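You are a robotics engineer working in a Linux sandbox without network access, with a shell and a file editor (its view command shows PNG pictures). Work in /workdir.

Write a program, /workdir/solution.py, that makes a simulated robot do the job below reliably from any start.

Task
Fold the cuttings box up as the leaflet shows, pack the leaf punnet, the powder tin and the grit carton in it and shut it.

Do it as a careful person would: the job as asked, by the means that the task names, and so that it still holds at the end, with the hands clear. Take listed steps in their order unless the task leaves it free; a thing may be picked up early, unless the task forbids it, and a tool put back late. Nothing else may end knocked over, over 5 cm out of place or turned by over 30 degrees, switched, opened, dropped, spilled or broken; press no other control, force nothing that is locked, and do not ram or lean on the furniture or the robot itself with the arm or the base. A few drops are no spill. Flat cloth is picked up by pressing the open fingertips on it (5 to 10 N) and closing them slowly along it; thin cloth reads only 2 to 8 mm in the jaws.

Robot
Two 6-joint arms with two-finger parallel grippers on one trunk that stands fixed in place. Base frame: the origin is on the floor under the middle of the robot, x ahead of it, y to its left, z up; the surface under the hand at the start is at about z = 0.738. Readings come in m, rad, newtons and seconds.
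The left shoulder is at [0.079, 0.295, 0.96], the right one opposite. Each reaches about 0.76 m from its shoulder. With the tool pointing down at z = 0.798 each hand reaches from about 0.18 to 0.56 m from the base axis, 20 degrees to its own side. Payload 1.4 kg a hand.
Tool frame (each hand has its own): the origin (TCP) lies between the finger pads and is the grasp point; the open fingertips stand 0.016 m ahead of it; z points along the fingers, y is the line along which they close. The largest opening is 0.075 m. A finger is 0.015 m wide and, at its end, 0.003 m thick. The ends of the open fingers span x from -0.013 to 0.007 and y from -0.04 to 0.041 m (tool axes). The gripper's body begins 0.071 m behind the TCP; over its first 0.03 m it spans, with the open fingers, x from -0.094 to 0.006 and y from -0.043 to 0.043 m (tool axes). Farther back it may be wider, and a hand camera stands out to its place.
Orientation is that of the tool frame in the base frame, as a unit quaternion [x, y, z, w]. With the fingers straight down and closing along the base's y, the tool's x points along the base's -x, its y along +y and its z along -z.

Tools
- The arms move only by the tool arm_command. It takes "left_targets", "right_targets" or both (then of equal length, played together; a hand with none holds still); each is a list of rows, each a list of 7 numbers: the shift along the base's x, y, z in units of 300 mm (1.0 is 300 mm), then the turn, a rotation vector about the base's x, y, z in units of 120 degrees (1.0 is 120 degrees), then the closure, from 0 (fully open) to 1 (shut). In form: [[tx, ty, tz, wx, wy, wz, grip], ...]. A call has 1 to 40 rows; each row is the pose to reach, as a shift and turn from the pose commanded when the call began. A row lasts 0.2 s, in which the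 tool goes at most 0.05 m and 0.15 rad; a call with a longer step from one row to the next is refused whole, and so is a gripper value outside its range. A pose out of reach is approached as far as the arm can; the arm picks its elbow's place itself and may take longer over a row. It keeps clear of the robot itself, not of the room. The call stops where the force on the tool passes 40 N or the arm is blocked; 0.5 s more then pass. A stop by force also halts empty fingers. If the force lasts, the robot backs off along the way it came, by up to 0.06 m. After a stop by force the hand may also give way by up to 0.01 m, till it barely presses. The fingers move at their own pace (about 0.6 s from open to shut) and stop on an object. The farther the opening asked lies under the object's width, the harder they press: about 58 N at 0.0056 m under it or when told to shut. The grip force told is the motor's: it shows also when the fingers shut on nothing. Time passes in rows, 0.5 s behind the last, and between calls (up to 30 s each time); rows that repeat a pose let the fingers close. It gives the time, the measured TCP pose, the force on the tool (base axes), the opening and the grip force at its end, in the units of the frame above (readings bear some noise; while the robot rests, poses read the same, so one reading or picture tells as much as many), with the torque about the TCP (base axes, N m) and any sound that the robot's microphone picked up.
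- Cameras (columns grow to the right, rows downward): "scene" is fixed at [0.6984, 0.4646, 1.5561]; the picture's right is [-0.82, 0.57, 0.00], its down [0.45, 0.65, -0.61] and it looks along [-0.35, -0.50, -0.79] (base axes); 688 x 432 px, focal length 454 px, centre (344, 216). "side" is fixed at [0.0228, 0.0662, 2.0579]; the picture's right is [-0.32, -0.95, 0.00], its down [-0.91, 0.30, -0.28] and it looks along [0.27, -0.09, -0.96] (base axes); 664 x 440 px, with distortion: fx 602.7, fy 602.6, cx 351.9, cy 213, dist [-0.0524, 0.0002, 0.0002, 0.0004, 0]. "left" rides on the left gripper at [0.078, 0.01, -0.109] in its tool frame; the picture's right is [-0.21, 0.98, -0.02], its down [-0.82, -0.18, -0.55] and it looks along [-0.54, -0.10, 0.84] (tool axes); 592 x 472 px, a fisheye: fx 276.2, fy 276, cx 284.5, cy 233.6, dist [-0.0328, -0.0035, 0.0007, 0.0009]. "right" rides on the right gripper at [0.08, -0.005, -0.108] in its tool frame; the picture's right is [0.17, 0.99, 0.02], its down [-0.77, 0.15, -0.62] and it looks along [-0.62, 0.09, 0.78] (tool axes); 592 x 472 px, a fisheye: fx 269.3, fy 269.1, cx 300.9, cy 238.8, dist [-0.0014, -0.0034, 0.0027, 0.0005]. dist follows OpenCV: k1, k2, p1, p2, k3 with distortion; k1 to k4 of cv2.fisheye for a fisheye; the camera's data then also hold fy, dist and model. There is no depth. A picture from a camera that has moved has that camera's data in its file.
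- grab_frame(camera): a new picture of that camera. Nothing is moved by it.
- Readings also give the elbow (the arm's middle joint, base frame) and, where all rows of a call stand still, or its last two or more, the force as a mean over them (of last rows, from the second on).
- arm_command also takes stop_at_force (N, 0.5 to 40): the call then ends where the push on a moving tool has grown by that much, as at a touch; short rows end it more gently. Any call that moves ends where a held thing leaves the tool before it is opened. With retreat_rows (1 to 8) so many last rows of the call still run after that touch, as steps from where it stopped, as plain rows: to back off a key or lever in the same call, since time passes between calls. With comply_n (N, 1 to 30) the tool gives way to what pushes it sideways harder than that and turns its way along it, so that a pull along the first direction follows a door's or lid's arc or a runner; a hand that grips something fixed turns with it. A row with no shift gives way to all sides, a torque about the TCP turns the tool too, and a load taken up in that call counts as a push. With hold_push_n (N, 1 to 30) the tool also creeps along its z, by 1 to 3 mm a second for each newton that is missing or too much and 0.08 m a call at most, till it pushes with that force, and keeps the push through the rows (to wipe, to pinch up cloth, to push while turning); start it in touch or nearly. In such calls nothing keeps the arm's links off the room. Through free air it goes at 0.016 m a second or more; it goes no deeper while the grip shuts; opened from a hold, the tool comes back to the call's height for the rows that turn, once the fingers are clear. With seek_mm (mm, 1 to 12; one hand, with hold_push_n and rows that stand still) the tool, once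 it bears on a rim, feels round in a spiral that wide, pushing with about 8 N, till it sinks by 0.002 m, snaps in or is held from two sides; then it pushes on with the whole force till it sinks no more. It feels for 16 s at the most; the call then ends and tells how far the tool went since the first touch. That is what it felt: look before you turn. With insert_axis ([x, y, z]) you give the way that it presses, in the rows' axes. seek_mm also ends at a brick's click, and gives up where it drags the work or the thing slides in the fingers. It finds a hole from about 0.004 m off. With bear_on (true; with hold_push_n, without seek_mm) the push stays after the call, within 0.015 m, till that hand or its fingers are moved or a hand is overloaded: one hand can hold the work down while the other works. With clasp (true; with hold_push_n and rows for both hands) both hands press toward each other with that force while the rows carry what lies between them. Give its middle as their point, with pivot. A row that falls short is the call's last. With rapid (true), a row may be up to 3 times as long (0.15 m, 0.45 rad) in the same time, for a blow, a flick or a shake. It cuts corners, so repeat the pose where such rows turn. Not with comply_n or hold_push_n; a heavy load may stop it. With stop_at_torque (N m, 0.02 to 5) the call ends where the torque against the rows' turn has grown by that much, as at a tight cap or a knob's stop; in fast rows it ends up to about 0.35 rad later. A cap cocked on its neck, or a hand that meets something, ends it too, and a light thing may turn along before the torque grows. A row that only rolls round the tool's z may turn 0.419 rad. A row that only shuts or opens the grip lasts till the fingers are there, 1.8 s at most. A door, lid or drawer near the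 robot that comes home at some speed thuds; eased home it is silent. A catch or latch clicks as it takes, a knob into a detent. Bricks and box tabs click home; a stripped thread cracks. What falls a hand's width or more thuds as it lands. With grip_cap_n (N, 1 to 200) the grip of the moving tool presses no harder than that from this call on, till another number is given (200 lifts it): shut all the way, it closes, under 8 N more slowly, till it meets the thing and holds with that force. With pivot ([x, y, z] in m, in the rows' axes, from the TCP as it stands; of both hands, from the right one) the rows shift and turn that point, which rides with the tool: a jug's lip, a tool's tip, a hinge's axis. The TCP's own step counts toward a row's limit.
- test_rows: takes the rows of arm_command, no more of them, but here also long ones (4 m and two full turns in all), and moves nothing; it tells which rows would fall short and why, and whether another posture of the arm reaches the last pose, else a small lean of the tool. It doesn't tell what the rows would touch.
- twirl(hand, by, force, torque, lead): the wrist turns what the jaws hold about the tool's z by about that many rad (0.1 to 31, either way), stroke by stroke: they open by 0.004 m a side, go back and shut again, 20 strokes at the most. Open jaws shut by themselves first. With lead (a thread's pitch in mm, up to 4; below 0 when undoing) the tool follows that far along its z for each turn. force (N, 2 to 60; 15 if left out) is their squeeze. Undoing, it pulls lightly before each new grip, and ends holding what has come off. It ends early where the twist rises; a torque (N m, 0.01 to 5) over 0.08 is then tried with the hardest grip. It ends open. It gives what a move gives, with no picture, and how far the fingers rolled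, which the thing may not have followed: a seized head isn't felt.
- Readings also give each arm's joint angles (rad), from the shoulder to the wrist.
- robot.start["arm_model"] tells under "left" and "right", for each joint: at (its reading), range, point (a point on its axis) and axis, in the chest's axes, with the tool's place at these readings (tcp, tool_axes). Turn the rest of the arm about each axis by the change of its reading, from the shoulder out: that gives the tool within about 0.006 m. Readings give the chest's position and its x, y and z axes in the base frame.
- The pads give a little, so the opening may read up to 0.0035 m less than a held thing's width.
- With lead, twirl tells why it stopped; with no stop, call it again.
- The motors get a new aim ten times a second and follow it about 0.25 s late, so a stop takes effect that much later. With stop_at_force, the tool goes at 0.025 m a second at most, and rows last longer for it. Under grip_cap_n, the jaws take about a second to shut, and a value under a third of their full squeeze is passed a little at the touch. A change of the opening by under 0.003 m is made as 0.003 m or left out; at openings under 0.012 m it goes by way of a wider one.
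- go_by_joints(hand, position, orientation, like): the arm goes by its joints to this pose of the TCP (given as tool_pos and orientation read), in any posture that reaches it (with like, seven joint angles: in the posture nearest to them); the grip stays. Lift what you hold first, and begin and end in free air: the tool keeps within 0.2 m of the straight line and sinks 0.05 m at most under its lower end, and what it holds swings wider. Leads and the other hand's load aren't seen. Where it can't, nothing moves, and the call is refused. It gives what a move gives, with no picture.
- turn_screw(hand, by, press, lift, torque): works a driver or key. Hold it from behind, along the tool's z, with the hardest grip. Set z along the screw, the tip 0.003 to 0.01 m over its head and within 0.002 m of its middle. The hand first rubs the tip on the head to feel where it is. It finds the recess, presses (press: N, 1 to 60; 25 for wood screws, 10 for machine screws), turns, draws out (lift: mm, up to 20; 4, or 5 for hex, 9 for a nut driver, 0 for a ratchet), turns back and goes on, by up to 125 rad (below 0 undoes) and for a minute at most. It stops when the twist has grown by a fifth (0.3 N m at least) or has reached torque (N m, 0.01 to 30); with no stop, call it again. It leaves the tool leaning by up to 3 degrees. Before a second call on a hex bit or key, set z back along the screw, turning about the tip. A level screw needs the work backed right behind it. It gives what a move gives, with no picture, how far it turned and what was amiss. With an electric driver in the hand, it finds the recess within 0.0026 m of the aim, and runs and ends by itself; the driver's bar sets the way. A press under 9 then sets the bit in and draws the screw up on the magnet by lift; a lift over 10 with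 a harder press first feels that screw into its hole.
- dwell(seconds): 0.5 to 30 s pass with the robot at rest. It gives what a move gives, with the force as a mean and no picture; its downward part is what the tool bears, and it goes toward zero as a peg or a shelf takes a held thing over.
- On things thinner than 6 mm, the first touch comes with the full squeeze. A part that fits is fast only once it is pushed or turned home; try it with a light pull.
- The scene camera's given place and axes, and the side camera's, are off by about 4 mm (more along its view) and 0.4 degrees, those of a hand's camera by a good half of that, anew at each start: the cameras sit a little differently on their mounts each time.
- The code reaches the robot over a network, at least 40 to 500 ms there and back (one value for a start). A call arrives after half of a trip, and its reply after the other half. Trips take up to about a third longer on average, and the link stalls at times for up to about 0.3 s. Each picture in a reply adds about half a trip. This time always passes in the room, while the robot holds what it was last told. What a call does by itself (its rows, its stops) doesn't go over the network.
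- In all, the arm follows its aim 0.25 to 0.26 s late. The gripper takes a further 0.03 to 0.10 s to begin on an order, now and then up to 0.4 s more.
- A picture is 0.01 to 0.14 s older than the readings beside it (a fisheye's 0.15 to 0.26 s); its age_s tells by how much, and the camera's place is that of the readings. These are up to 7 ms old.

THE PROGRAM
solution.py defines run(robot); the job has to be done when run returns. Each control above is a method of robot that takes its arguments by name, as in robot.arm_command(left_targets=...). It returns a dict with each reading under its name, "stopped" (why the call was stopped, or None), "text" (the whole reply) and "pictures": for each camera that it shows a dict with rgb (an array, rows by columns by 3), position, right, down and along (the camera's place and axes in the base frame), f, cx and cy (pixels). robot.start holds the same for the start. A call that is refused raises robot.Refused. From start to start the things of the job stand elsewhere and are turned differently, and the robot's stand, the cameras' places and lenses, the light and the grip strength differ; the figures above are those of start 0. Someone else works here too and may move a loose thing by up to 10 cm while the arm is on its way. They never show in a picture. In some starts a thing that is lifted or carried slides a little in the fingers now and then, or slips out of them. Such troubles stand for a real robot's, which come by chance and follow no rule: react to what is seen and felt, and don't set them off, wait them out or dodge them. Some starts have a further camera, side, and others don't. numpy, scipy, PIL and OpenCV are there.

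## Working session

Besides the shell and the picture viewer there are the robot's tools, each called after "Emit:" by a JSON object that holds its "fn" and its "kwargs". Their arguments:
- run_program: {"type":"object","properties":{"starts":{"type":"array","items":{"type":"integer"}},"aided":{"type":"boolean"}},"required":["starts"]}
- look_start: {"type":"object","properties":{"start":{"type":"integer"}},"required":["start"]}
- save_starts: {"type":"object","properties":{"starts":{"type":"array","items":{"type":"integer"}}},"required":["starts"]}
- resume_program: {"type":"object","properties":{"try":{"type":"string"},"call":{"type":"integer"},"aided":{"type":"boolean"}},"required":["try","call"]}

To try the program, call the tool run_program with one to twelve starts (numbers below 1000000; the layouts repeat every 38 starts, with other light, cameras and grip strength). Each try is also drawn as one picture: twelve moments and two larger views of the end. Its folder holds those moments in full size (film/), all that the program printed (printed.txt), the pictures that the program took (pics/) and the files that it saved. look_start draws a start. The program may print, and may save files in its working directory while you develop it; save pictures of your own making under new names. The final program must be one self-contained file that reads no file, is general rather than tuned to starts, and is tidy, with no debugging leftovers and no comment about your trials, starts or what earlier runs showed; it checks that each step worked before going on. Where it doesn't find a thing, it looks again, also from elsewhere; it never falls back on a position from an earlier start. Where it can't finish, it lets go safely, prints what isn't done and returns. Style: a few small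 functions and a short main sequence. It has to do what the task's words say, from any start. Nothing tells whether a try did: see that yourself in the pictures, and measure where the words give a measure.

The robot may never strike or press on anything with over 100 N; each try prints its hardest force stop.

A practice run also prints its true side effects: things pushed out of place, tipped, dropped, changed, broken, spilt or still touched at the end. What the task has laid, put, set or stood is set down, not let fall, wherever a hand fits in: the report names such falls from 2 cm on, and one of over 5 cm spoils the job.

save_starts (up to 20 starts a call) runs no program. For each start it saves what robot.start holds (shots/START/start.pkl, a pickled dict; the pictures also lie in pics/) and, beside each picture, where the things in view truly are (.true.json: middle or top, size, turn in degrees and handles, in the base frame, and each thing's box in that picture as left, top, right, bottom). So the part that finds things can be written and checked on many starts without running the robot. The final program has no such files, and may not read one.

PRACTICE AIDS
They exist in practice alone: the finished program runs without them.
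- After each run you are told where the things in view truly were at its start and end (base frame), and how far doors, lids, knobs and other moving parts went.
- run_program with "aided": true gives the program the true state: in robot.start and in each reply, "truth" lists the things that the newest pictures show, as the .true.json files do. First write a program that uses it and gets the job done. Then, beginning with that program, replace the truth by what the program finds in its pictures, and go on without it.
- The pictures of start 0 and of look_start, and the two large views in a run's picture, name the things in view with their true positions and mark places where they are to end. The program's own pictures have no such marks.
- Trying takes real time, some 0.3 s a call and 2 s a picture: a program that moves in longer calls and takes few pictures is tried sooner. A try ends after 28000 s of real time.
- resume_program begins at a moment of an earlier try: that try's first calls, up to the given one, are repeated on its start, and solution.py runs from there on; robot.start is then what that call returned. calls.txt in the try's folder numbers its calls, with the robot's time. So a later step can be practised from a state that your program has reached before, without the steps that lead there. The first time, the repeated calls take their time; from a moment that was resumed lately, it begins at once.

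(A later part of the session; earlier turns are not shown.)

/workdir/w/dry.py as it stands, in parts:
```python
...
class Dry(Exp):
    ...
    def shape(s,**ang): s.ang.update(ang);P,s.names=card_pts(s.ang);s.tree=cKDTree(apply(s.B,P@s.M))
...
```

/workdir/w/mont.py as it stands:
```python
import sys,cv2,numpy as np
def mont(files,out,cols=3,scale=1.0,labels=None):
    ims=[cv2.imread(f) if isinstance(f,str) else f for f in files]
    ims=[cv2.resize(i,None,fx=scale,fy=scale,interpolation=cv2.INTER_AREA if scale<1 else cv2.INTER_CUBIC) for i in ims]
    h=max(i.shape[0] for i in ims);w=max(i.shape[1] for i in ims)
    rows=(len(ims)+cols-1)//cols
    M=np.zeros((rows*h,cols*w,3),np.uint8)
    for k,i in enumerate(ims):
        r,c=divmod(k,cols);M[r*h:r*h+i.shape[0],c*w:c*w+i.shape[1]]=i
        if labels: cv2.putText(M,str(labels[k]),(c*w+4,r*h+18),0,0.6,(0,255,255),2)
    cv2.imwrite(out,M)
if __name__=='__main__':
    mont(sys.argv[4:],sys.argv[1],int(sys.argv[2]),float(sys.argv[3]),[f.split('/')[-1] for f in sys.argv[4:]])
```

View /workdir/w/a.png

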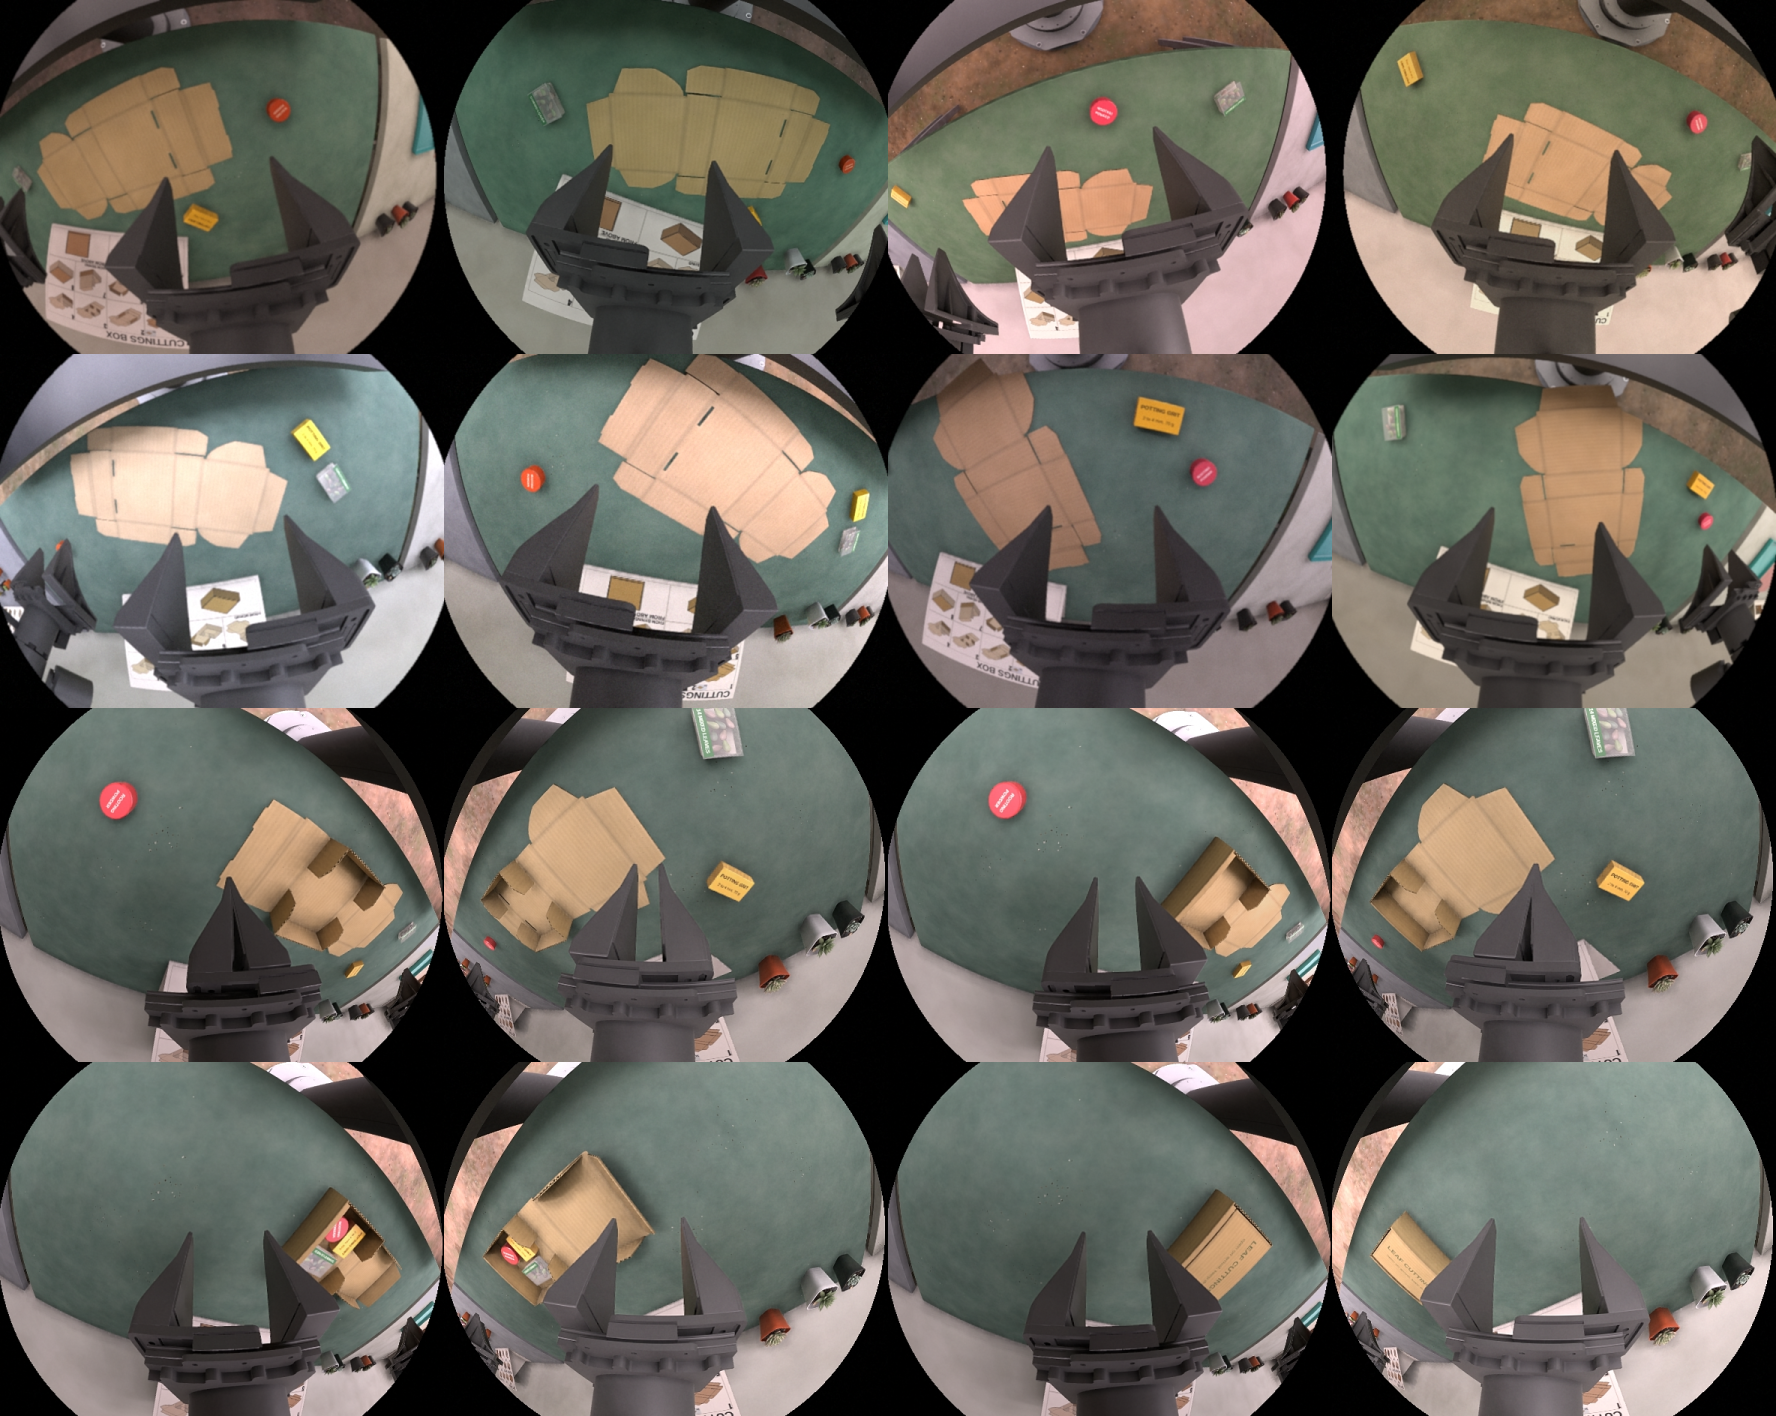

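```bash
cd /workdir; mkdir -p w/p; cat > w/p/1_geo.py <<'E'
"""Folds the cuttings box from its blank, packs the three things in it and shuts it.

Lengths are in mm, forces in N, joint angles in rad and all other angles in degrees. The room frame is the
robot's base frame with z = 0 on the table. The box frame has its origin under the middle of the box's floor,
y toward the lid and x toward the robot; it is left-handed where the lid lies to the robot's left.
"""
from collections import namedtuple

import cv2
import numpy as np
from numpy.linalg import inv, norm
from scipy.optimize import least_squares, lsq_linear
from scipy.spatial.transform import Rotation

X, Y, Z = np.eye(3)
ROOM = np.eye(4)


class Failed(Exception):
    """A step could not be done."""


# ---------------------------------------------------------------- geometry

def unit(v):
    return v / (norm(v, axis=-1, keepdims=True) + 1e-12)


def rotation(vector):
    return cv2.Rodrigues(np.asarray(vector, float))[0]


def turn(axis, degrees):
    return rotation(axis * np.radians(degrees))


def pose(place=(0, 0, 0), axes=np.eye(3)):
    result = np.eye(4)
    result[:3, :3], result[:3, 3] = axes, place
    return result


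def flat_pose(x, y, yaw):
    return pose((x, y, 0), turn(Z, yaw))


def apply(frame, points):
    return np.asarray(points) @ frame[:3, :3].T + frame[:3, 3]


def gap(a, b):
    """The shift and the rotation vector that lead from pose a to pose b."""
    return np.r_[b[:3, 3] - a[:3, 3], Rotation.from_matrix(b[:3, :3] @ a[:3, :3].T).as_rotvec()]


def moved(a, by):
    return pose(a[:3, 3] + by[:3], rotation(by[3:]) @ a[:3, :3])


def aim(roll, tilt=0, heading=90):
    """Tool axes: fingers down, the hand's back toward roll, then the fingers leant by tilt toward heading."""
    return turn(turn(Z, heading) @ -Y, tilt) @ turn(Z, roll) @ np.diag([-1., 1, -1])


def nearest(angle, to, period=180):
    return (angle - to + period / 2) % period - period / 2 + to


# ---------------------------------------------------------------- the box

Panel = namedtuple('Panel', 'parent crease axis outline')


def whole(half):
    return half + [(-x, y) for x, y in half[::-1]]


def side_panels(s):
    """The panels on the near (s = 1) or the far (s = -1) side."""
    def outline(*corners):
        return [(s * x, y) for x, y in corners][::s]
    return {
        ('side', s): Panel('floor', 81.5 * s * X, -s * Y, outline((81.5, -66), (132.6, -66), (132.6, 66), (81.5, 66))),
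        ('ear', s, -1): Panel(('side', s), -66 * Y, -X,
                              outline((84.5, -125.6), (120.5, -125.6), (130.5, -107), (130.5, -66), (84.5, -66))),
        ('ear', s, 1): Panel(('side', s), 66 * Y, X,
                             outline((84.5, 66), (130.5, 66), (130.5, 105), (120.5, 124), (84.5, 124))),
        ('wing', s): Panel('lid', 77 * s * X, -s * Y,
                           outline((77, 125), (94, 133), (104, 145), (120, 173), (120, 225), (77, 241)))}


PANELS = {
    'floor': Panel(None, 0 * Y, X, whole([(81.5, -69), (81.5, 69)])),
    'front': Panel('floor', -69 * Y, -X, whole([(83, -120.2), (83, -69)])),
    'top': Panel('front', -120.2 * Y, -X, whole([(79, -127), (79, -120.2)])),
    'inner': Panel('top', -127 * Y, -X,
                   whole([(28, -175.6), (30, -178.7), (60, -178.7), (62, -175.6), (75.5, -175.6), (79, -127)])),
    'back': Panel('floor', 69 * Y, X, whole([(81.5, 69), (81.5, 120)])),
    'lid': Panel('back', 120 * Y, X, whole([(77, 120), (77, 248)])),
    'flap': Panel('lid', 248 * Y, X, whole([(72, 248), (60.5, 291)])),
    **side_panels(1), **side_panels(-1)}
HALF_CARD = 1.5
PLACE = ('x', 'y', 'yaw')


def flat_box(x, y, yaw):
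    """A box is a dict of its place and of the angle of each crease."""
    return {'x': x, 'y': y, 'yaw': yaw, **dict.fromkeys(PANELS, 0)}


def box_frame(box):
    frame = flat_pose(box['x'], box['y'], box['yaw'])
    return frame @ np.diag([1 if frame[0, 0] < 0 else -1, 1, 1, 1])


def panel_frames(box):
    frames = {None: box_frame(box) @ pose(HALF_CARD * Z)}
    for name, (parent, crease, axis, _) in PANELS.items():
        axes = turn(axis, box[name])
        frames[name] = frames[parent] @ pose(crease - axes @ crease, axes)
    return [frames[name] for name in PANELS]


def rim(outline, spacing=4):
    """Points along an outline, each with its outward direction."""
    corners = np.c_[outline, np.zeros(len(outline))]
    return np.array([(a + t * (b - a), np.cross(unit(b - a), Z)) for a, b in zip(corners, np.roll(corners, -1, 0))
                     for t in np.linspace(0, 1, 2 * int(1 + norm(b - a) / spacing), endpoint=False)[1::2]])


RIMS = [rim(panel.outline) for panel in PANELS.values()]
RIM_ENDS = np.cumsum([len(r) for r in RIMS])[:-1]


def box_edges(box):
    """For points on all panels' edges: their place, the way out of the panel, and the panel's normal."""
    return np.concatenate([(apply(f, r[:, 0]), r[:, 1] @ f[:3, :3].T, np.tile(f[:3, 2], (len(r), 1)))
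                           for f, r in zip(panel_frames(box), RIMS)], axis=1)


E
cat > w/p/2_arm.py <<'E'
# ---------------------------------------------------------------- the arms

JOINTS = [0, 1, 3, 4, 5, 6]
TIP = np.array([-0.5, 0, 15.8])
STIFFNESS = np.array([80, 80, 80, 10, 10, 10]) * 1000.
FRICTION = np.array([2.8, 6, 5, 2.5, 2.5, 2.5]) / 1000
WRIST_LAG = np.array([0, 0, 0, .09, .09, .09])
JOINT_MARGIN = np.array([.03, .03, .35, .03, .03, .03])
LINK_WEIGHTS = np.array([12.8, 8.8, 4.4, 3.4, 5.9])
TABLE_GUESS = 738
# How large an arm's errors may be: joint zeros, sag per N m, the arm's foot, the camera's mount.
ERROR_SIZES = np.array([[.012, .012, .012, .05, .05, .05], [.001, .0015, .0015, .015, .015, .001],
                        [10, 10, 15, .02, .02, .02], [2.5, 2.5, 2.5, .004, .004, .004]])


class Arm:
    """The kinematics of one arm, with the errors that part its readings from its true pose."""

    def __init__(self, start, name):
        model, chest = start['arm_model'][name], np.array(start['chest position'])
        self.name, self.side = name, 1 if name == 'left' else -1
        self.zero, self.range = np.array(model['at'])[JOINTS], np.array(model['range'])[JOINTS].T
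        self.points = 1000 * (np.array(model['point'])[JOINTS] + chest)
        self.axes = unit(np.array(model['axis'])[JOINTS])
        self.home = pose(1000 * (model['tcp'] + chest), Rotation.from_matrix(model['tool_axes']).as_matrix().T)
        self.errors, self.sliding = np.zeros((4, 6)), np.zeros(6)
        self.note(start)
        self.restart()

    def note(self, reply):
        self.read = pose(1000 * np.array(reply[self.name + '_tool_pos']),
                         Rotation.from_quat(reply[self.name + '_orientation']).as_matrix())
        self.q = self.reach(self.read, np.array(reply[self.name + '_joint angles'])[JOINTS], margin=-.2)
        self.width = 1000 * reply[self.name + '_width']

    def restart(self):
        """Takes the measured state as the commanded one."""
        self.sent, self.q_goal, self.goal = self.read, self.q, self.tip()
        self.push, self.opening = np.zeros(3), self.width

    def chain(self, q):
        """The tool's pose, and a point and the axis of each joint."""
        frame, points, axes = np.eye(4), [], []
        for point, axis, angle in zip(self.points, self.axes, q - self.zero):
            points.append(apply(frame, point))
            axes.append(frame[:3, :3] @ axis)
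            spin = rotation(axis * angle)
            frame = frame @ pose(point - spin @ point, spin)
        return frame @ self.home, np.array(points), np.array(axes)

    def torques(self, q, force, at):
        tool, points, axes = self.chain(q)
        return np.cross(axes, apply(tool, at) - points) @ force

    def load(self, q):
        """The torque of the arm's own weight on each joint, in N m."""
        tool, points, axes = self.chain(q)
        centres = np.r_[(points[1:4] + points[2:5]) / 2, [points[5], apply(tool, (-44, 0, -90))]]
        levers = np.cross(axes[:, None], centres - points[:, None])[..., 2]
        return -np.triu(levers, -1) @ LINK_WEIGHTS / 1000

    def bend(self, q):
        return self.errors[0] + self.errors[1] * self.load(q)

    def foot(self):
        return pose(self.points[0] - TABLE_GUESS * Z) @ moved(ROOM, self.errors[2]) @ pose(-self.points[0])

    def tool(self, q):
        return self.foot() @ self.chain(q + self.bend(q))[0]

    def tip(self):
        return self.tool(self.q) @ pose(TIP)

    def reach(self, goal, q, margin, bend=0):
        """Joint angles for a pose; near the joints' limits the tool leans rather than missing its place."""
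        low, high, weight = self.range[0] + margin, self.range[1] - margin, np.repeat([1, 30], 3)
        q = np.clip(q, low, high)
        for _ in range(30):
            tool, points, axes = self.chain(q + bend)
            jacobian = np.c_[np.cross(axes, tool[:3, 3] - points), axes] * weight
            bounds = np.maximum(low - q, -.3) - 1e-9, np.minimum(high - q, .3) + 1e-9
            change = lsq_linear(jacobian.T, weight * gap(tool, goal), bounds, 'bvls').x
            q = q + change
            if abs(change).max() < 1e-4:
                break
        return q

    def solve(self, tip, q):
        return self.reach(inv(self.foot()) @ tip @ pose(-TIP), q, JOINT_MARGIN, self.bend(q))

    def row(self, goal, push, at):
        """The joint aims that bring the soft arm to goal and press there, their change, and the opening."""
        q = self.solve(goal, self.q_goal)
        change = q - self.q_goal
        self.goal, self.q_goal, self.push = goal, q, push
        self.sliding = np.clip(self.sliding + change / .002, -1, 1)
        return q + self.torques(q, push, TIP + at) / STIFFNESS + FRICTION * self.sliding, change, self.opening

    def targets(self, rows):
        """Turns rows into those of arm_command, leading the wrist by its lag."""
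        first, result = self.sent, []
        for i, (q, change, opening) in enumerate(rows):
            if i + 1 < len(rows):
                q = q + WRIST_LAG * (change + rows[i + 1][1]) / .4
            self.sent = self.chain(self.reach(self.chain(q)[0], q, .012))[0]
            result.append([*gap(first, self.sent) / np.repeat([300, np.radians(120)], 3),
                           np.clip(1 - opening / 75, 0, 1)])
        return np.array(result)


E
cat > w/p/3_see.py <<'E'
# ---------------------------------------------------------------- seeing

def sample(image, pixels):
    where = pixels.reshape(len(pixels), -1, 2).astype(np.float32)
    return cv2.remap(image, where, None, cv2.INTER_LINEAR).reshape(pixels.shape[:-1] + image.shape[2:])


class View:
    """A picture of a hand's camera, with its pixels sorted by colour against the grey of the gripper."""

    def __init__(self, picture, arm):
        self.lens, self.arm, self.q = picture, arm, arm.q
        axes = Rotation.from_matrix(np.c_[picture['right'], picture['down'], picture['along']]).as_matrix()
        self.mount = inv(arm.read) @ pose(1000 * np.array(picture['position']), axes)
        self.camera = self.expected()
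        rgb = cv2.GaussianBlur(picture['rgb'].astype(np.float32), (0, 0), .8)
        body = self.project(np.array([[(0, y, z) for y in range(-30, 31, 4)] for z in range(-90, -70, 3)]), self.mount)
        chroma = -np.diff(np.log(rgb + 8))
        self.rgb, self.body = rgb, body
        self.chroma = chroma - np.median(sample(chroma, body), axis=(0, 1))

    def expected(self):
        """The camera's pose by the arm's model."""
        return self.arm.tool(self.q) @ self.mount @ moved(ROOM, self.arm.errors[3])

    def project(self, points, camera=None):
        lens = self.lens
        local = apply(inv(self.camera if camera is None else camera), points)
        off = norm(local[..., :2], axis=-1) + 1e-9
        angle = np.minimum(np.arctan2(off, local[..., 2]), 1.4)
        scale = angle * np.polyval([*lens['dist'][::-1], 1], angle ** 2) / off
        return local[..., :2] * scale[..., None] * (lens['f'], lens['fy']) + (lens['cx'], lens['cy'])


E
cat > mk <<'E'
#!/bin/bash
cat /workdir/w/p/*.py > /workdir/w/main.py
E
chmod +x mk; ./mk; cat > w/t1.py <<'E'
from main import *
from cam import load
from mont import mont
ims=[];models=set()
for s in range(38):
    d,T=load(s)
    for h in('left','right'):
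        p=d['pictures'][h];models.add((p.get('model'),p['rgb'].shape,len(p['dist'])))
        v=View(p,Arm(d,h));b=sample(v.rgb,v.body).reshape(-1,3)
        g=v.chroma[(v.chroma[...,0]<-.1)&(v.rgb[...,1]>30)]
        if s<12: print(s,h,np.median(b,0).round(),np.percentile(b[:,1],[5,95]).round(),np.median(g,0).round(2),np.percentile(g,[3,97],axis=0).round(2).T.ravel(),v.mount[:3,3].round(),round(p['f']))
        if s in(0,2,12,13) :
            im=p['rgb'][...,::-1].copy()
            for u in v.body.reshape(-1,2): cv2.circle(im,tuple(u.astype(int)),1,(0,0,255))
            ims+=[im,np.clip(np.dstack([128-v.chroma[...,1]*300,128+0*v.chroma[...,1],128+v.chroma[...,0]*300]),0,255).astype(np.uint8)]
print(models);mont(ims,'a.png',4,.75)
E
cd w; python t1.py
```

```text
0 left [52. 46. 45.] [34. 63.] [-0.26  0.15] [-0.29 -0.17  0.12  0.21] [  78.    9. -108.] 276
0 right [49. 51. 51.] [34. 64.] [-0.27  0.17] [-0.3  -0.2   0.14  0.24] [  80.   -4. -110.] 269
1 left [69. 67. 71.] [42. 84.] [-0.25  0.15] [-0.63 -0.17 -0.06  0.18] [  80.    6. -107.] 279
1 right [57. 54. 56.] [ 37. 127.] [-0.25  0.19] [-0.28 -0.18  0.16  0.24] [  83.  -10. -110.] 273
2 left [76. 73. 67.] [38. 92.] [-0.26  0.11] [-0.56 -0.16 -0.08  0.14] [  87.    8. -110.] 267
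2 right [60. 60. 67.] [40. 75.] [-0.26  0.1 ] [-0.28 -0.2   0.09  0.12] [  76.   -5. -108.] 287
3 left [78. 73. 66.] [ 32. 104.] [-0.26  0.29] [-0.29 -0.18  0.24  0.33] [  82.    3. -111.] 259
3 right [76. 78. 77.] [ 36. 154.] [-0.25  0.31] [-0.28 -0.16  0.24  0.34] [  83.   -8. -108.] 284
4 left [73. 68. 69.] [51. 87.] [-0.25  0.17] [-0.28 -0.16  0.14  0.19] [  77.   11. -106.] 282
4 right [60. 62. 60.] [ 34. 132.] [-0.3   0.19] [-0.33 -0.17  0.15  0.22] [  84.   -9. -111.] 278
5 left [84. 73. 74.] [48. 91.] [-0.21  0.22] [-0.24 -0.16  0.18  0.24] [  77.    1. -108.] 268
5 right [70. 62. 56.] [36. 79.] [-0.18  0.18] [-0.21 -0.15  0.16  0.21] [  84.  -10. -109.] 275
6 left [51. 49. 49.] [16. 65.] [-0.23  0.15] [-0.26 -0.18  0.13  0.2 ] [  78.    1. -106.] 266
6 right [65. 52. 50.] [28. 65.] [-0.24  0.17] [-0.27 -0.18  0.15  0.23] [  86.   -8. -112.] 267
7 left [59. 51. 46.] [38. 78.] [-0.21  0.1 ] [-0.23 -0.15  0.09  0.13] [  77.    4. -106.] 293
7 right [60. 50. 51.] [34. 65.] [-0.24  0.12] [-0.27 -0.16  0.09  0.16] [  82.  -10. -107.] 286
8 left [78. 72. 73.] [21. 92.] [-0.18  0.09] [-0.21 -0.13  0.07  0.13] [  84.   13. -109.] 277
8 right [71. 65. 68.] [36. 79.] [-0.2   0.11] [-0.22 -0.15  0.09  0.15] [  86.  -10. -111.] 265
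9 left [73. 74. 71.] [ 34. 137.] [-0.24  0.26] [-0.27 -0.15  0.2   0.29] [  81.   10. -110.] 282
9 right [66. 67. 61.] [32. 86.] [-0.24  0.26] [-0.27 -0.15  0.21  0.29] [  85.  -14. -112.] 266
10 left [48. 49. 49.] [15. 65.] [-0.2   0.12] [-0.38 -0.15  0.06  0.14] [  83.   11. -110.] 268
10 right [60. 52. 50.] [ 32. 127.] [-0.22  0.11] [-0.26 -0.17  0.09  0.15] [  81.   -8. -112.] 266
11 left [65. 66. 64.] [20. 91.] [-0.25  0.27] [-0.87 -0.17  0.02  0.31] [  76.   12. -107.] 277
11 right [62. 49. 42.] [18. 98.] [-0.25  0.23] [-0.29 -0.18  0.18  0.26] [  79.  -11. -109.] 276
{('fisheye', (472, 592, 3), 4)}
```

View /workdir/w/a.png

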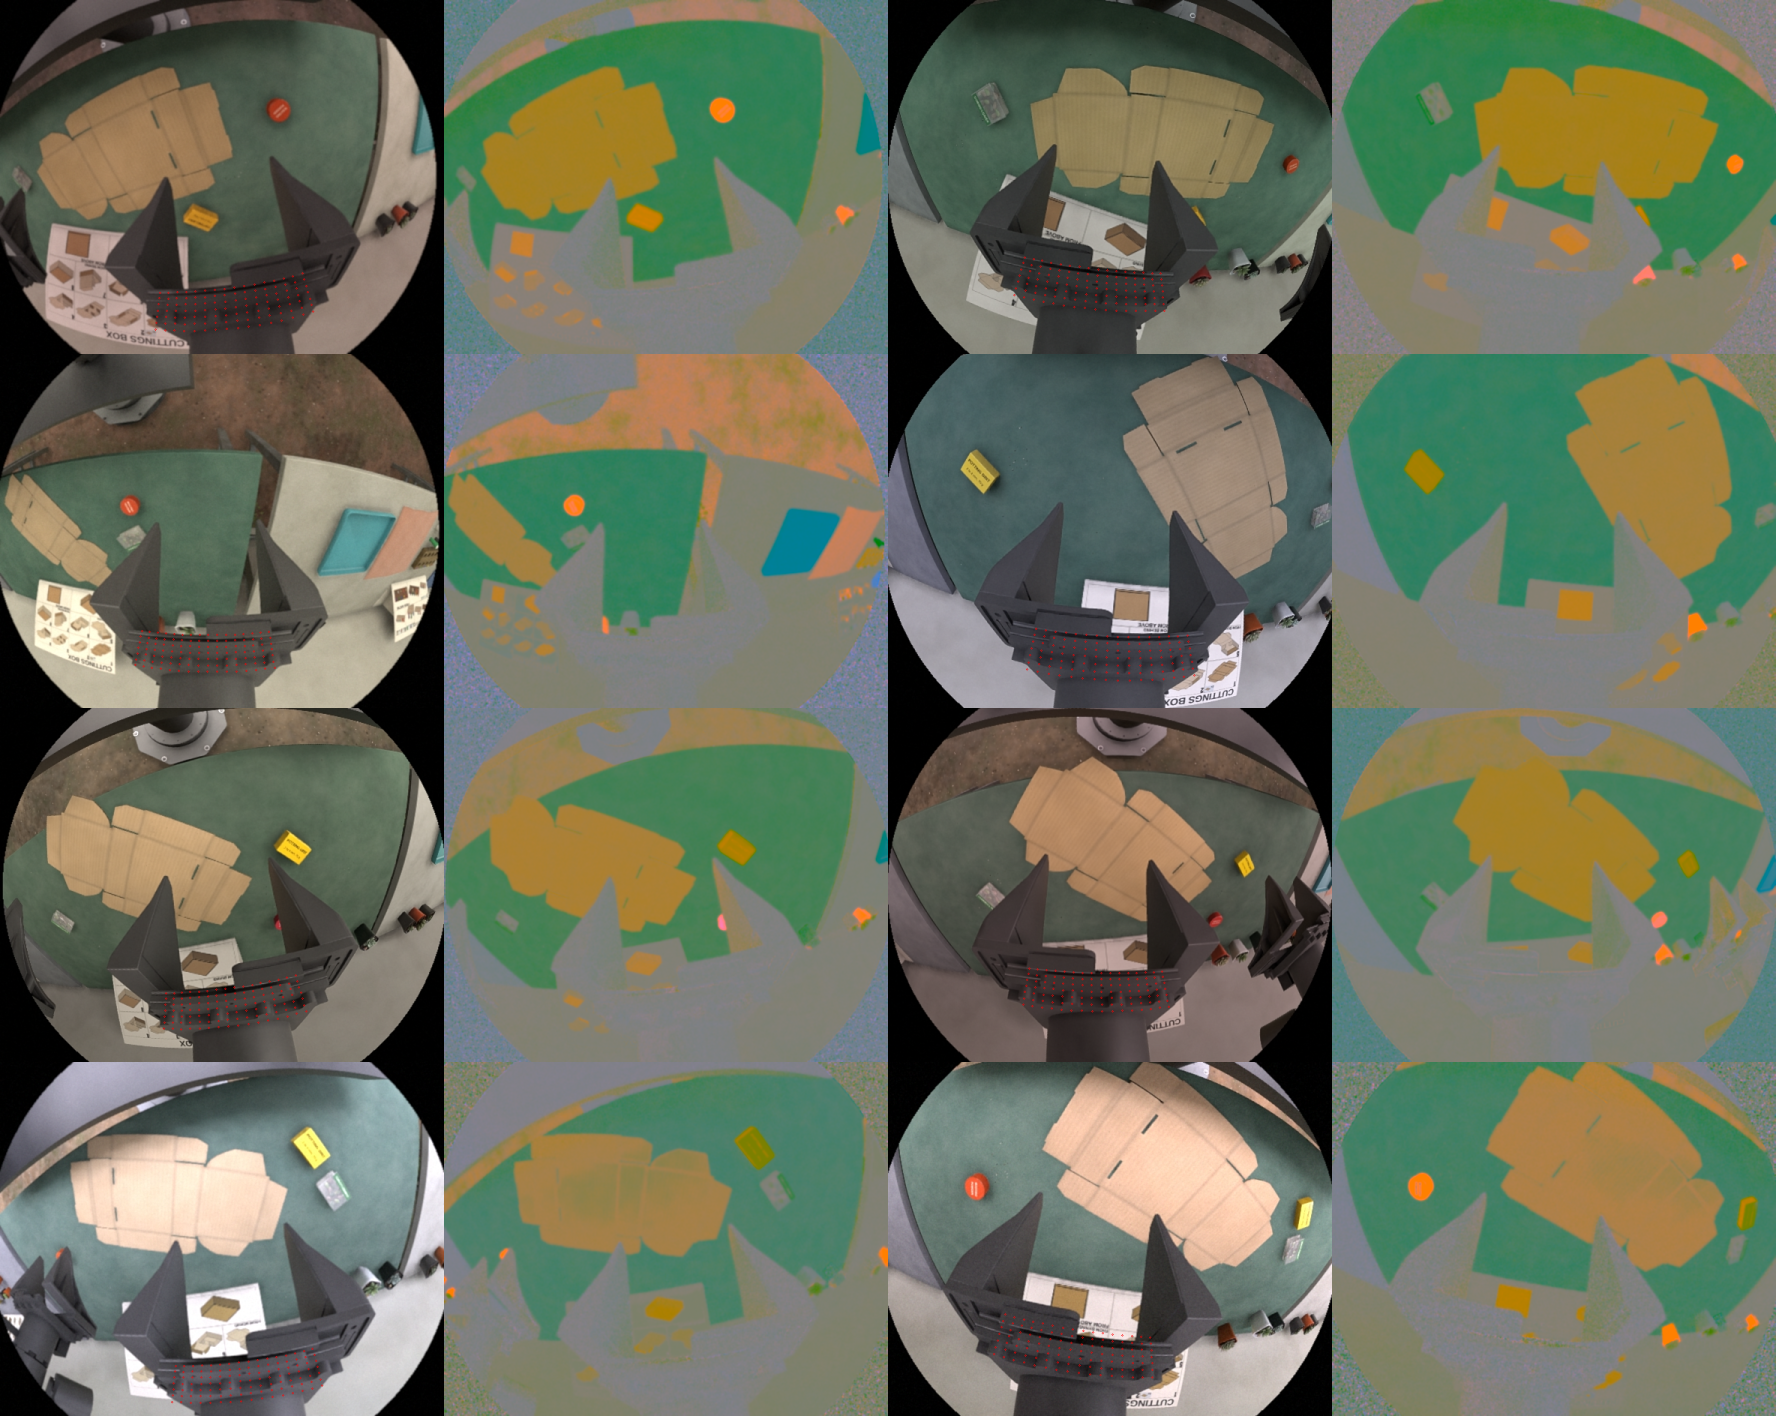

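```bash
cd /workdir; cat > w/p/3_see.py <<'E'
# ---------------------------------------------------------------- seeing

UNSEEN, TABLE, CARD, PUNNET, CARTON, TIN = range(6)
Sight = namedtuple('Sight', 'view camera weight')


def sample(image, pixels, method=cv2.INTER_NEAREST):
    return cv2.remap(image, pixels.astype(np.float32), None, method)


def block(xs, ys, zs):
    return np.stack(np.meshgrid(xs, ys, zs), -1).reshape(-1, 3)


def gripper_parts(width):
    """Corners of the gripper's convex parts in the tool frame."""
    half = width / 2
    finger = np.r_[block((-8, 7), (half, half + 4), [17]), block((-45, 7), (half, half + 22), [-38]),
                   block((-80, 7), (half, half + 27), [-65])]
    return [finger, finger * (1, -1, 1), block((-94, 8), np.linspace(-1, 1, 5) * max(50, half + 30), (-58, -95)),
            block((-80, 0), (-40, 40), (-80, -140))]


class View:
    """A picture of a hand's camera, with its pixels sorted by their colour against the gripper's grey."""

    def __init__(self, picture, arm):
        self.lens, self.arm, self.q = picture, arm, arm.q
        axes = Rotation.from_matrix(np.c_[picture['right'], picture['down'], picture['along']]).as_matrix()
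        self.mount = inv(arm.read) @ pose(1000 * np.array(picture['position']), axes)
        self.camera = self.expected()
        rgb = cv2.GaussianBlur(picture['rgb'].astype(np.float32), (0, 0), .8) + 8
        grey = sample(rgb, self.project(block([0], range(-22, 23, 2), range(-100, -72, 2)), self.mount)[None])[0]
        rgb /= np.median(grey / grey[:, 1:2], axis=0)
        self.rgb = rgb
        self.redness = rgb[..., 0] - rgb[..., 1]
        self.kinds = self.sort(rgb)
        for part in gripper_parts(arm.width):
            cv2.fillConvexPoly(self.kinds, cv2.convexHull(self.project(part, self.mount).astype(np.int32)), UNSEEN)
        table = cv2.morphologyEx(np.uint8(self.kinds == TABLE), cv2.MORPH_OPEN, np.ones((15, 15)))
        if table.any():
            cv2.fillConvexPoly(table, cv2.convexHull(cv2.findNonZero(table)), 1)
        self.evidence = table * (np.float32(self.kinds == CARD) - (self.kinds == TABLE))

    @staticmethod
    def sort(rgb):
        red, yellow = np.moveaxis(-np.diff(np.log(rgb)), -1, 0)
        lit = rgb.max(-1) > 24
        green = lit & (red < -.09) & (red > -.4)
        table = np.median(red[green]) if green.any() else -.2
        return np.uint8(np.select(
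            [~lit, (red < .62 * table) & (red > table - .13), (red > .4) & (red > yellow),
             (yellow > .55) & (rgb[..., 0] > 90), (red > .02) & (red + yellow > .17)],
            [UNSEEN, TABLE, TIN, CARTON, CARD], PUNNET))

    def expected(self):
        """The camera's pose by the arm's model."""
        return self.arm.tool(self.q) @ self.mount @ moved(ROOM, self.arm.errors[3])

    def project(self, points, camera=None):
        lens = self.lens
        local = apply(inv(self.camera if camera is None else camera), points)
        off = norm(local[..., :2], axis=-1) + 1e-9
        angle = np.minimum(np.arctan2(off, local[..., 2]), 1.4)
        scale = angle * np.polyval([*lens['dist'][::-1], 1], angle ** 2) / off
        return local[..., :2] * scale[..., None] * (lens['f'], lens['fy']) + (lens['cx'], lens['cy'])

    def silhouette(self, points):
        mask = np.zeros_like(self.kinds)
        for outline in np.split(np.int32(16 * self.project(points)), RIM_ENDS):
            cv2.fillPoly(mask, [outline], 1, shift=4)
        return mask

    def trace(self, box, reach):
        """Seeks the box's outline within reach pixels; returns how far given edges lie from what was found."""
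        points, outward, normal = box_edges(box)
        pixels = self.project(points)
        across = unit(self.project(points + np.cross(normal, outward)) - pixels)[:, ::-1] * (1, -1)
        across *= np.sign(np.sum((self.project(points + outward) - pixels) * across, 1, keepdims=True))
        face = HALF_CARD * np.sign(np.sum((self.project(points + normal) - pixels) * across, 1, keepdims=True))
        hidden = sample(self.silhouette(points), pixels[:, None] + np.c_[[2, 6]] * across[:, None]).any(1)
        lines = self.project(points + face * normal)[:, None]
        lines = lines + np.arange(-reach - 5, reach + 5.1, .25)[:, None] * across[:, None]
        kinds, level = sample(self.kinds, lines), sample(self.redness, lines, cv2.INTER_CUBIC)
        step = (level[:, 16:-24] - level[:, 24:-16]) * (kinds[:, 8:-32] == CARD) * (kinds[:, 40:] == TABLE)
        keep = np.flatnonzero(~hidden & (step.max(1) > .2 * np.ptp(level, axis=1)))
        found = lines[keep, step[keep].argmax(1) + 20]

        def misfit(edges, camera=None):
            return np.sum((self.project((edges[0] + face * edges[2])[keep], camera) - found) * across[keep], 1)
        return misfit


def match(box, views):
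    """How well the box covers the card and spares the table in these views."""
    points = box_edges(box)[0]
    return sum(view.evidence[view.silhouette(points) > 0].sum() for view in views)


def search(box, views, names, steps):
    """Changes the named values of the box by ever smaller steps for as long as it matches better."""
    best = match(box, views)
    for step in steps:
        before = None
        while best != before:
            before = best
            for name, change in ((n, s * step / (3 if n == 'yaw' else 1)) for n in names for s in (1, -1)):
                trial = {**box, name: box[name] + change}
                if (score := match(trial, views)) > best:
                    best, box = score, trial
    return box


def find_blank(views):
    guesses = [search(flat_box(420, 0, yaw), views, PLACE, (60, 24)) for yaw in range(0, 360, 45)]
    guesses = sorted(guesses, key=lambda box: match(box, views))[-4:]
    return max((search(box, views, PLACE, (12, 6)) for box in guesses), key=lambda box: match(box, views))


def fit_box(box, views, spread):
    """Fits the values named in spread to the box's outline; spread tells how far each may be off."""
    names, sizes = list(spread), np.array(list(spread.values()))
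    first, x = np.array([box[name] for name in names], float), np.zeros(len(names))

    def state(x):
        return {**box, **dict(zip(names, first + sizes * x))}

    def misfit(x):
        edges = box_edges(state(x))
        return np.concatenate([x] + [trace(edges) / 2 for trace in traces])

    for reach in (12, 8, 5, 3):
        traces = [view.trace(state(x), reach) for view in views]
        x = least_squares(misfit, x, loss='soft_l1', f_scale=reach / 8, ftol=1e-3).x
    return state(x), np.sum(abs(misfit(x)[len(x):]) < 1)


def sight(view, blank):
    """Where a view's camera stood against the flat blank, and how surely; None if it shows too little of it."""
    blank = search(blank, [view], PLACE, (12, 6, 3))
    edges = box_edges(blank)
    for reach in (20, 12, 8, 4, 3):
        trace = view.trace(blank, reach)
        fit = least_squares(lambda x: np.r_[x / np.repeat([10, .04], 3), trace(edges, view.camera @ moved(ROOM, x))],
                            np.zeros(6), x_scale=np.repeat([1, .004], 3), loss='cauchy', f_scale=reach / 4, ftol=1e-4)
        view.camera = view.camera @ moved(ROOM, fit.x)
    view.fit = fit
    if np.sum(abs(fit.fun) < 1) < max(80, .75 * len(fit.fun)):
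        return None
    spread = 2 * inv(fit.jac.T @ fit.jac) + np.diag(np.repeat([.4, .002], 3) ** 2)
    return Sight(view, inv(flat_pose(*map(blank.get, PLACE))) @ view.camera, inv(np.linalg.cholesky(spread)))


def calibrate(arms, series):
    """Sets the arms' errors from series of (the blank, sights of it there); returns the blank at its last place."""
    def misfit(x):
        for arm, errors in zip(arms, x[:48].reshape(2, 4, 6)):
            arm.errors = errors * ERROR_SIZES
        return np.concatenate([x[:48]] + [s.weight @ gap(ROOM, inv(flat_pose(*place) @ s.camera) @ s.view.expected())
                                          for place, (_, sights) in zip(x[48:].reshape(-1, 3), series) for s in sights])

    x = np.r_[np.ravel([arm.errors / ERROR_SIZES for arm in arms]), [blank[n] for blank, _ in series for n in PLACE]]
    for scale in (30, 1.5):
        x = least_squares(misfit, x, loss='soft_l1', f_scale=scale, ftol=1e-3).x
    calibrate.rest = misfit(x)
    return flat_box(*x[-3:])


E
./mk; cat > w/dv.py <<'E'
"""dev helpers"""
from main import *
from cam import load,boxframe
from mont import mont
import pickle,time
np.set_printoptions(suppress=True,linewidth=200,precision=2)
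COL=np.uint8([(0,0,0),(60,110,40),(90,140,190),(220,220,220),(0,255,255),(0,0,255)])
def draw(v,box=None):
    im=v.lens['rgb'][...,::-1].copy()
    if box:
        for o in np.split(np.int32(16*v.project(box_edges(box)[0])),RIM_ENDS): cv2.polylines(im,[o],True,(255,0,255),1,cv2.LINE_AA,4)
    return im
TN={'front wall':'front','wall top':'top','inner wall':'inner','back wall':'back','lid':'lid','lid flap':'flap'}
def things(tr): return {t['name']:t for t in (tr['things'] if isinstance(tr,dict) else tr)}
def true_box(T):
    t=T['cuttings box'];s=1 if np.cos(np.radians(t['yaw']))<0 else -1;N=dict(TN)
    for a,k in(('right',s),('left',-s)): N.update({a+' side':('side',k),a+' front ear':('ear',k,-1),a+' back ear':('ear',k,1),a+' lid wing':('wing',k)})
    return {**flat_box(t['centre'][0]*1000,t['centre'][1]*1000,t['yaw']),**{N[n[13:]]:t['now'] for n,t in T.items() if n[13:] in N}}
def short(k): return k if isinstance(k,str) else k[0]+''.join('+-'[v<0] for v in k[1:])
def show(b,ref=None,tol=.5): return ' '.join(f'{short(k)}={v:.0f}'+(f'({ref[k]:.0f})' if ref else '') for k,v in b.items() if abs(v-(ref[k] if ref else 0))>tol)
E
cat > w/t1.py <<'E'
from dv import *
ims=[]
for s in range(38):
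    d,T=load(s);t=time.time()
    V=[View(d['pictures'][h],Arm(d,h)) for h in('left','right')]
    b=find_blank(V);tb=true_box(T);t1=time.time()-t
    S=[sight(v,b) for v in V]
    print(s,round(t1),round(time.time()-t-t1,1),np.array([b['x']-tb['x'],b['y']-tb['y'],nearest(b['yaw']-tb['yaw'],0,360)]).round(),[(x is not None,int((abs(v.fit.fun)<1).sum()),len(v.fit.fun),round(float(np.median(abs(v.fit.fun))),2)) for v,x in zip(V,S)],flush=True)
    if s in(0,12,13,30):
        for v in V: ims+=[draw(v),(COL[v.kinds]*.7+.3*draw(v)).astype(np.uint8)]
mont(ims,'a.png',4,.75)
E
cd w; python t1.py
```

```text
0 0 0.1 [3. 6. 0.] [(False, 6, 6, 0.0), (True, 338, 342, 0.23)]
1 0 0.1 [-10.  -5.   1.] [(True, 351, 361, 0.24), (True, 335, 343, 0.24)]
2 0 0.1 [-6.  7.  4.] [(True, 325, 330, 0.24), (True, 284, 287, 0.24)]
3 0 0.1 [ 7.  3. -3.] [(True, 346, 353, 0.24), (False, 6, 6, 0.0)]
4 0 0.1 [ 3. 12.  0.] [(True, 306, 322, 0.23), (True, 317, 322, 0.19)]
5 0 0.1 [15. -2. -2.] [(True, 188, 191, 0.24), (True, 222, 230, 0.22)]
6 0 0.1 [ -2. -10.  -2.] [(True, 306, 311, 0.24), (True, 298, 303, 0.21)]
7 0 0.1 [  37. -150.   11.] [(False, 6, 6, 0.0), (False, 6, 6, 0.0)]
8 0 0.1 [-8.  8.  1.] [(True, 349, 356, 0.24), (True, 327, 331, 0.22)]
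9 0 0.1 [ 1. -4.  0.] [(True, 237, 243, 0.24), (True, 227, 242, 0.23)]
10 0 0.1 [7. 5. 3.] [(True, 320, 323, 0.22), (True, 308, 313, 0.24)]
11 0 0.1 [-5. -6.  2.] [(False, 6, 6, 0.0), (True, 301, 308, 0.25)]
12 0 0.1 [  1. -13.   0.] [(True, 298, 302, 0.23), (True, 268, 274, 0.25)]
13 0 0.1 [ 4. 12. -1.] [(False, 6, 6, 0.0), (True, 322, 325, 0.25)]
14 0 0.1 [-14. -10.   2.] [(True, 308, 315, 0.23), (True, 333, 344, 0.23)]
15 0 0.1 [11. -9. -1.] [(True, 319, 323, 0.24), (True, 250, 262, 0.24)]
16 0 0.1 [-18.   3.   2.] [(False, 6, 6, 0.0), (True, 311, 316, 0.22)]
17 0 0.1 [-13.   3.  -2.] [(True, 359, 364, 0.24), (True, 375, 378, 0.24)]
18 0 0.1 [11. -9.  0.] [(True, 326, 330, 0.22), (False, 6, 6, 0.0)]
19 0 0.1 [-14.   1.  -2.] [(True, 298, 305, 0.24), (True, 276, 281, 0.24)]
20 0 0.1 [ -5. -13.  -1.] [(True, 291, 300, 0.23), (True, 287, 300, 0.24)]
21 0 0.1 [  18. -113.  173.] [(False, 6, 6, 0.0), (False, 6, 6, 0.0)]
22 0 0.1 [  8. -15.  -1.] [(False, 6, 6, 0.0), (True, 299, 301, 0.21)]
23 0 0.1 [-7.  6. -3.] [(True, 374, 377, 0.23), (False, 6, 6, 0.0)]
24 0 0.1 [ 5. -6. -1.] [(True, 340, 346, 0.24), (True, 310, 318, 0.25)]
25 0 0.1 [-1. -7.  0.] [(True, 300, 304, 0.23), (True, 288, 295, 0.25)]
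26 0 0.1 [ 4. -3. -1.] [(True, 307, 312, 0.23), (True, 272, 283, 0.02)]
27 0 0.1 [ 9.  8. -1.] [(False, 6, 6, 0.0), (True, 345, 354, 0.24)]
28 0 0.1 [ -21.  -83. -173.] [(False, 6, 6, 0.0), (False, 103, 191, 0.94)]
29 0 0.1 [ 4. 12.  2.] [(True, 241, 247, 0.24), (True, 224, 232, 0.24)]
30 0 0.1 [2. 1. 1.] [(True, 267, 269, 0.24), (True, 273, 275, 0.23)]
31 0 0.1 [ 3. -5.  1.] [(True, 315, 319, 0.23), (True, 310, 321, 0.24)]
32 0 0.1 [  9. -10.   0.] [(False, 6, 6, 0.0), (True, 238, 240, 0.24)]
33 0 0.1 [ 9. -3. -3.] [(True, 138, 144, 0.22), (True, 233, 237, 0.21)]
34 0 0.1 [-1.  3.  1.] [(True, 320, 327, 0.23), (True, 285, 286, 0.23)]
35 0 0.1 [13. 18.  6.] [(True, 198, 204, 0.25), (False, 6, 6, 0.0)]
36 0 0.1 [ 6. 12.  5.] [(True, 296, 301, 0.24), (True, 194, 198, 0.23)]
37 0 0.1 [ 0. -1. -3.] [(True, 305, 309, 0.23), (True, 284, 288, 0.24)]/workdir/w/main.py:284: RuntimeWarning: invalid value encountered in divide
  rgb /= np.median(grey / grey[:, 1:2], axis=0)
```

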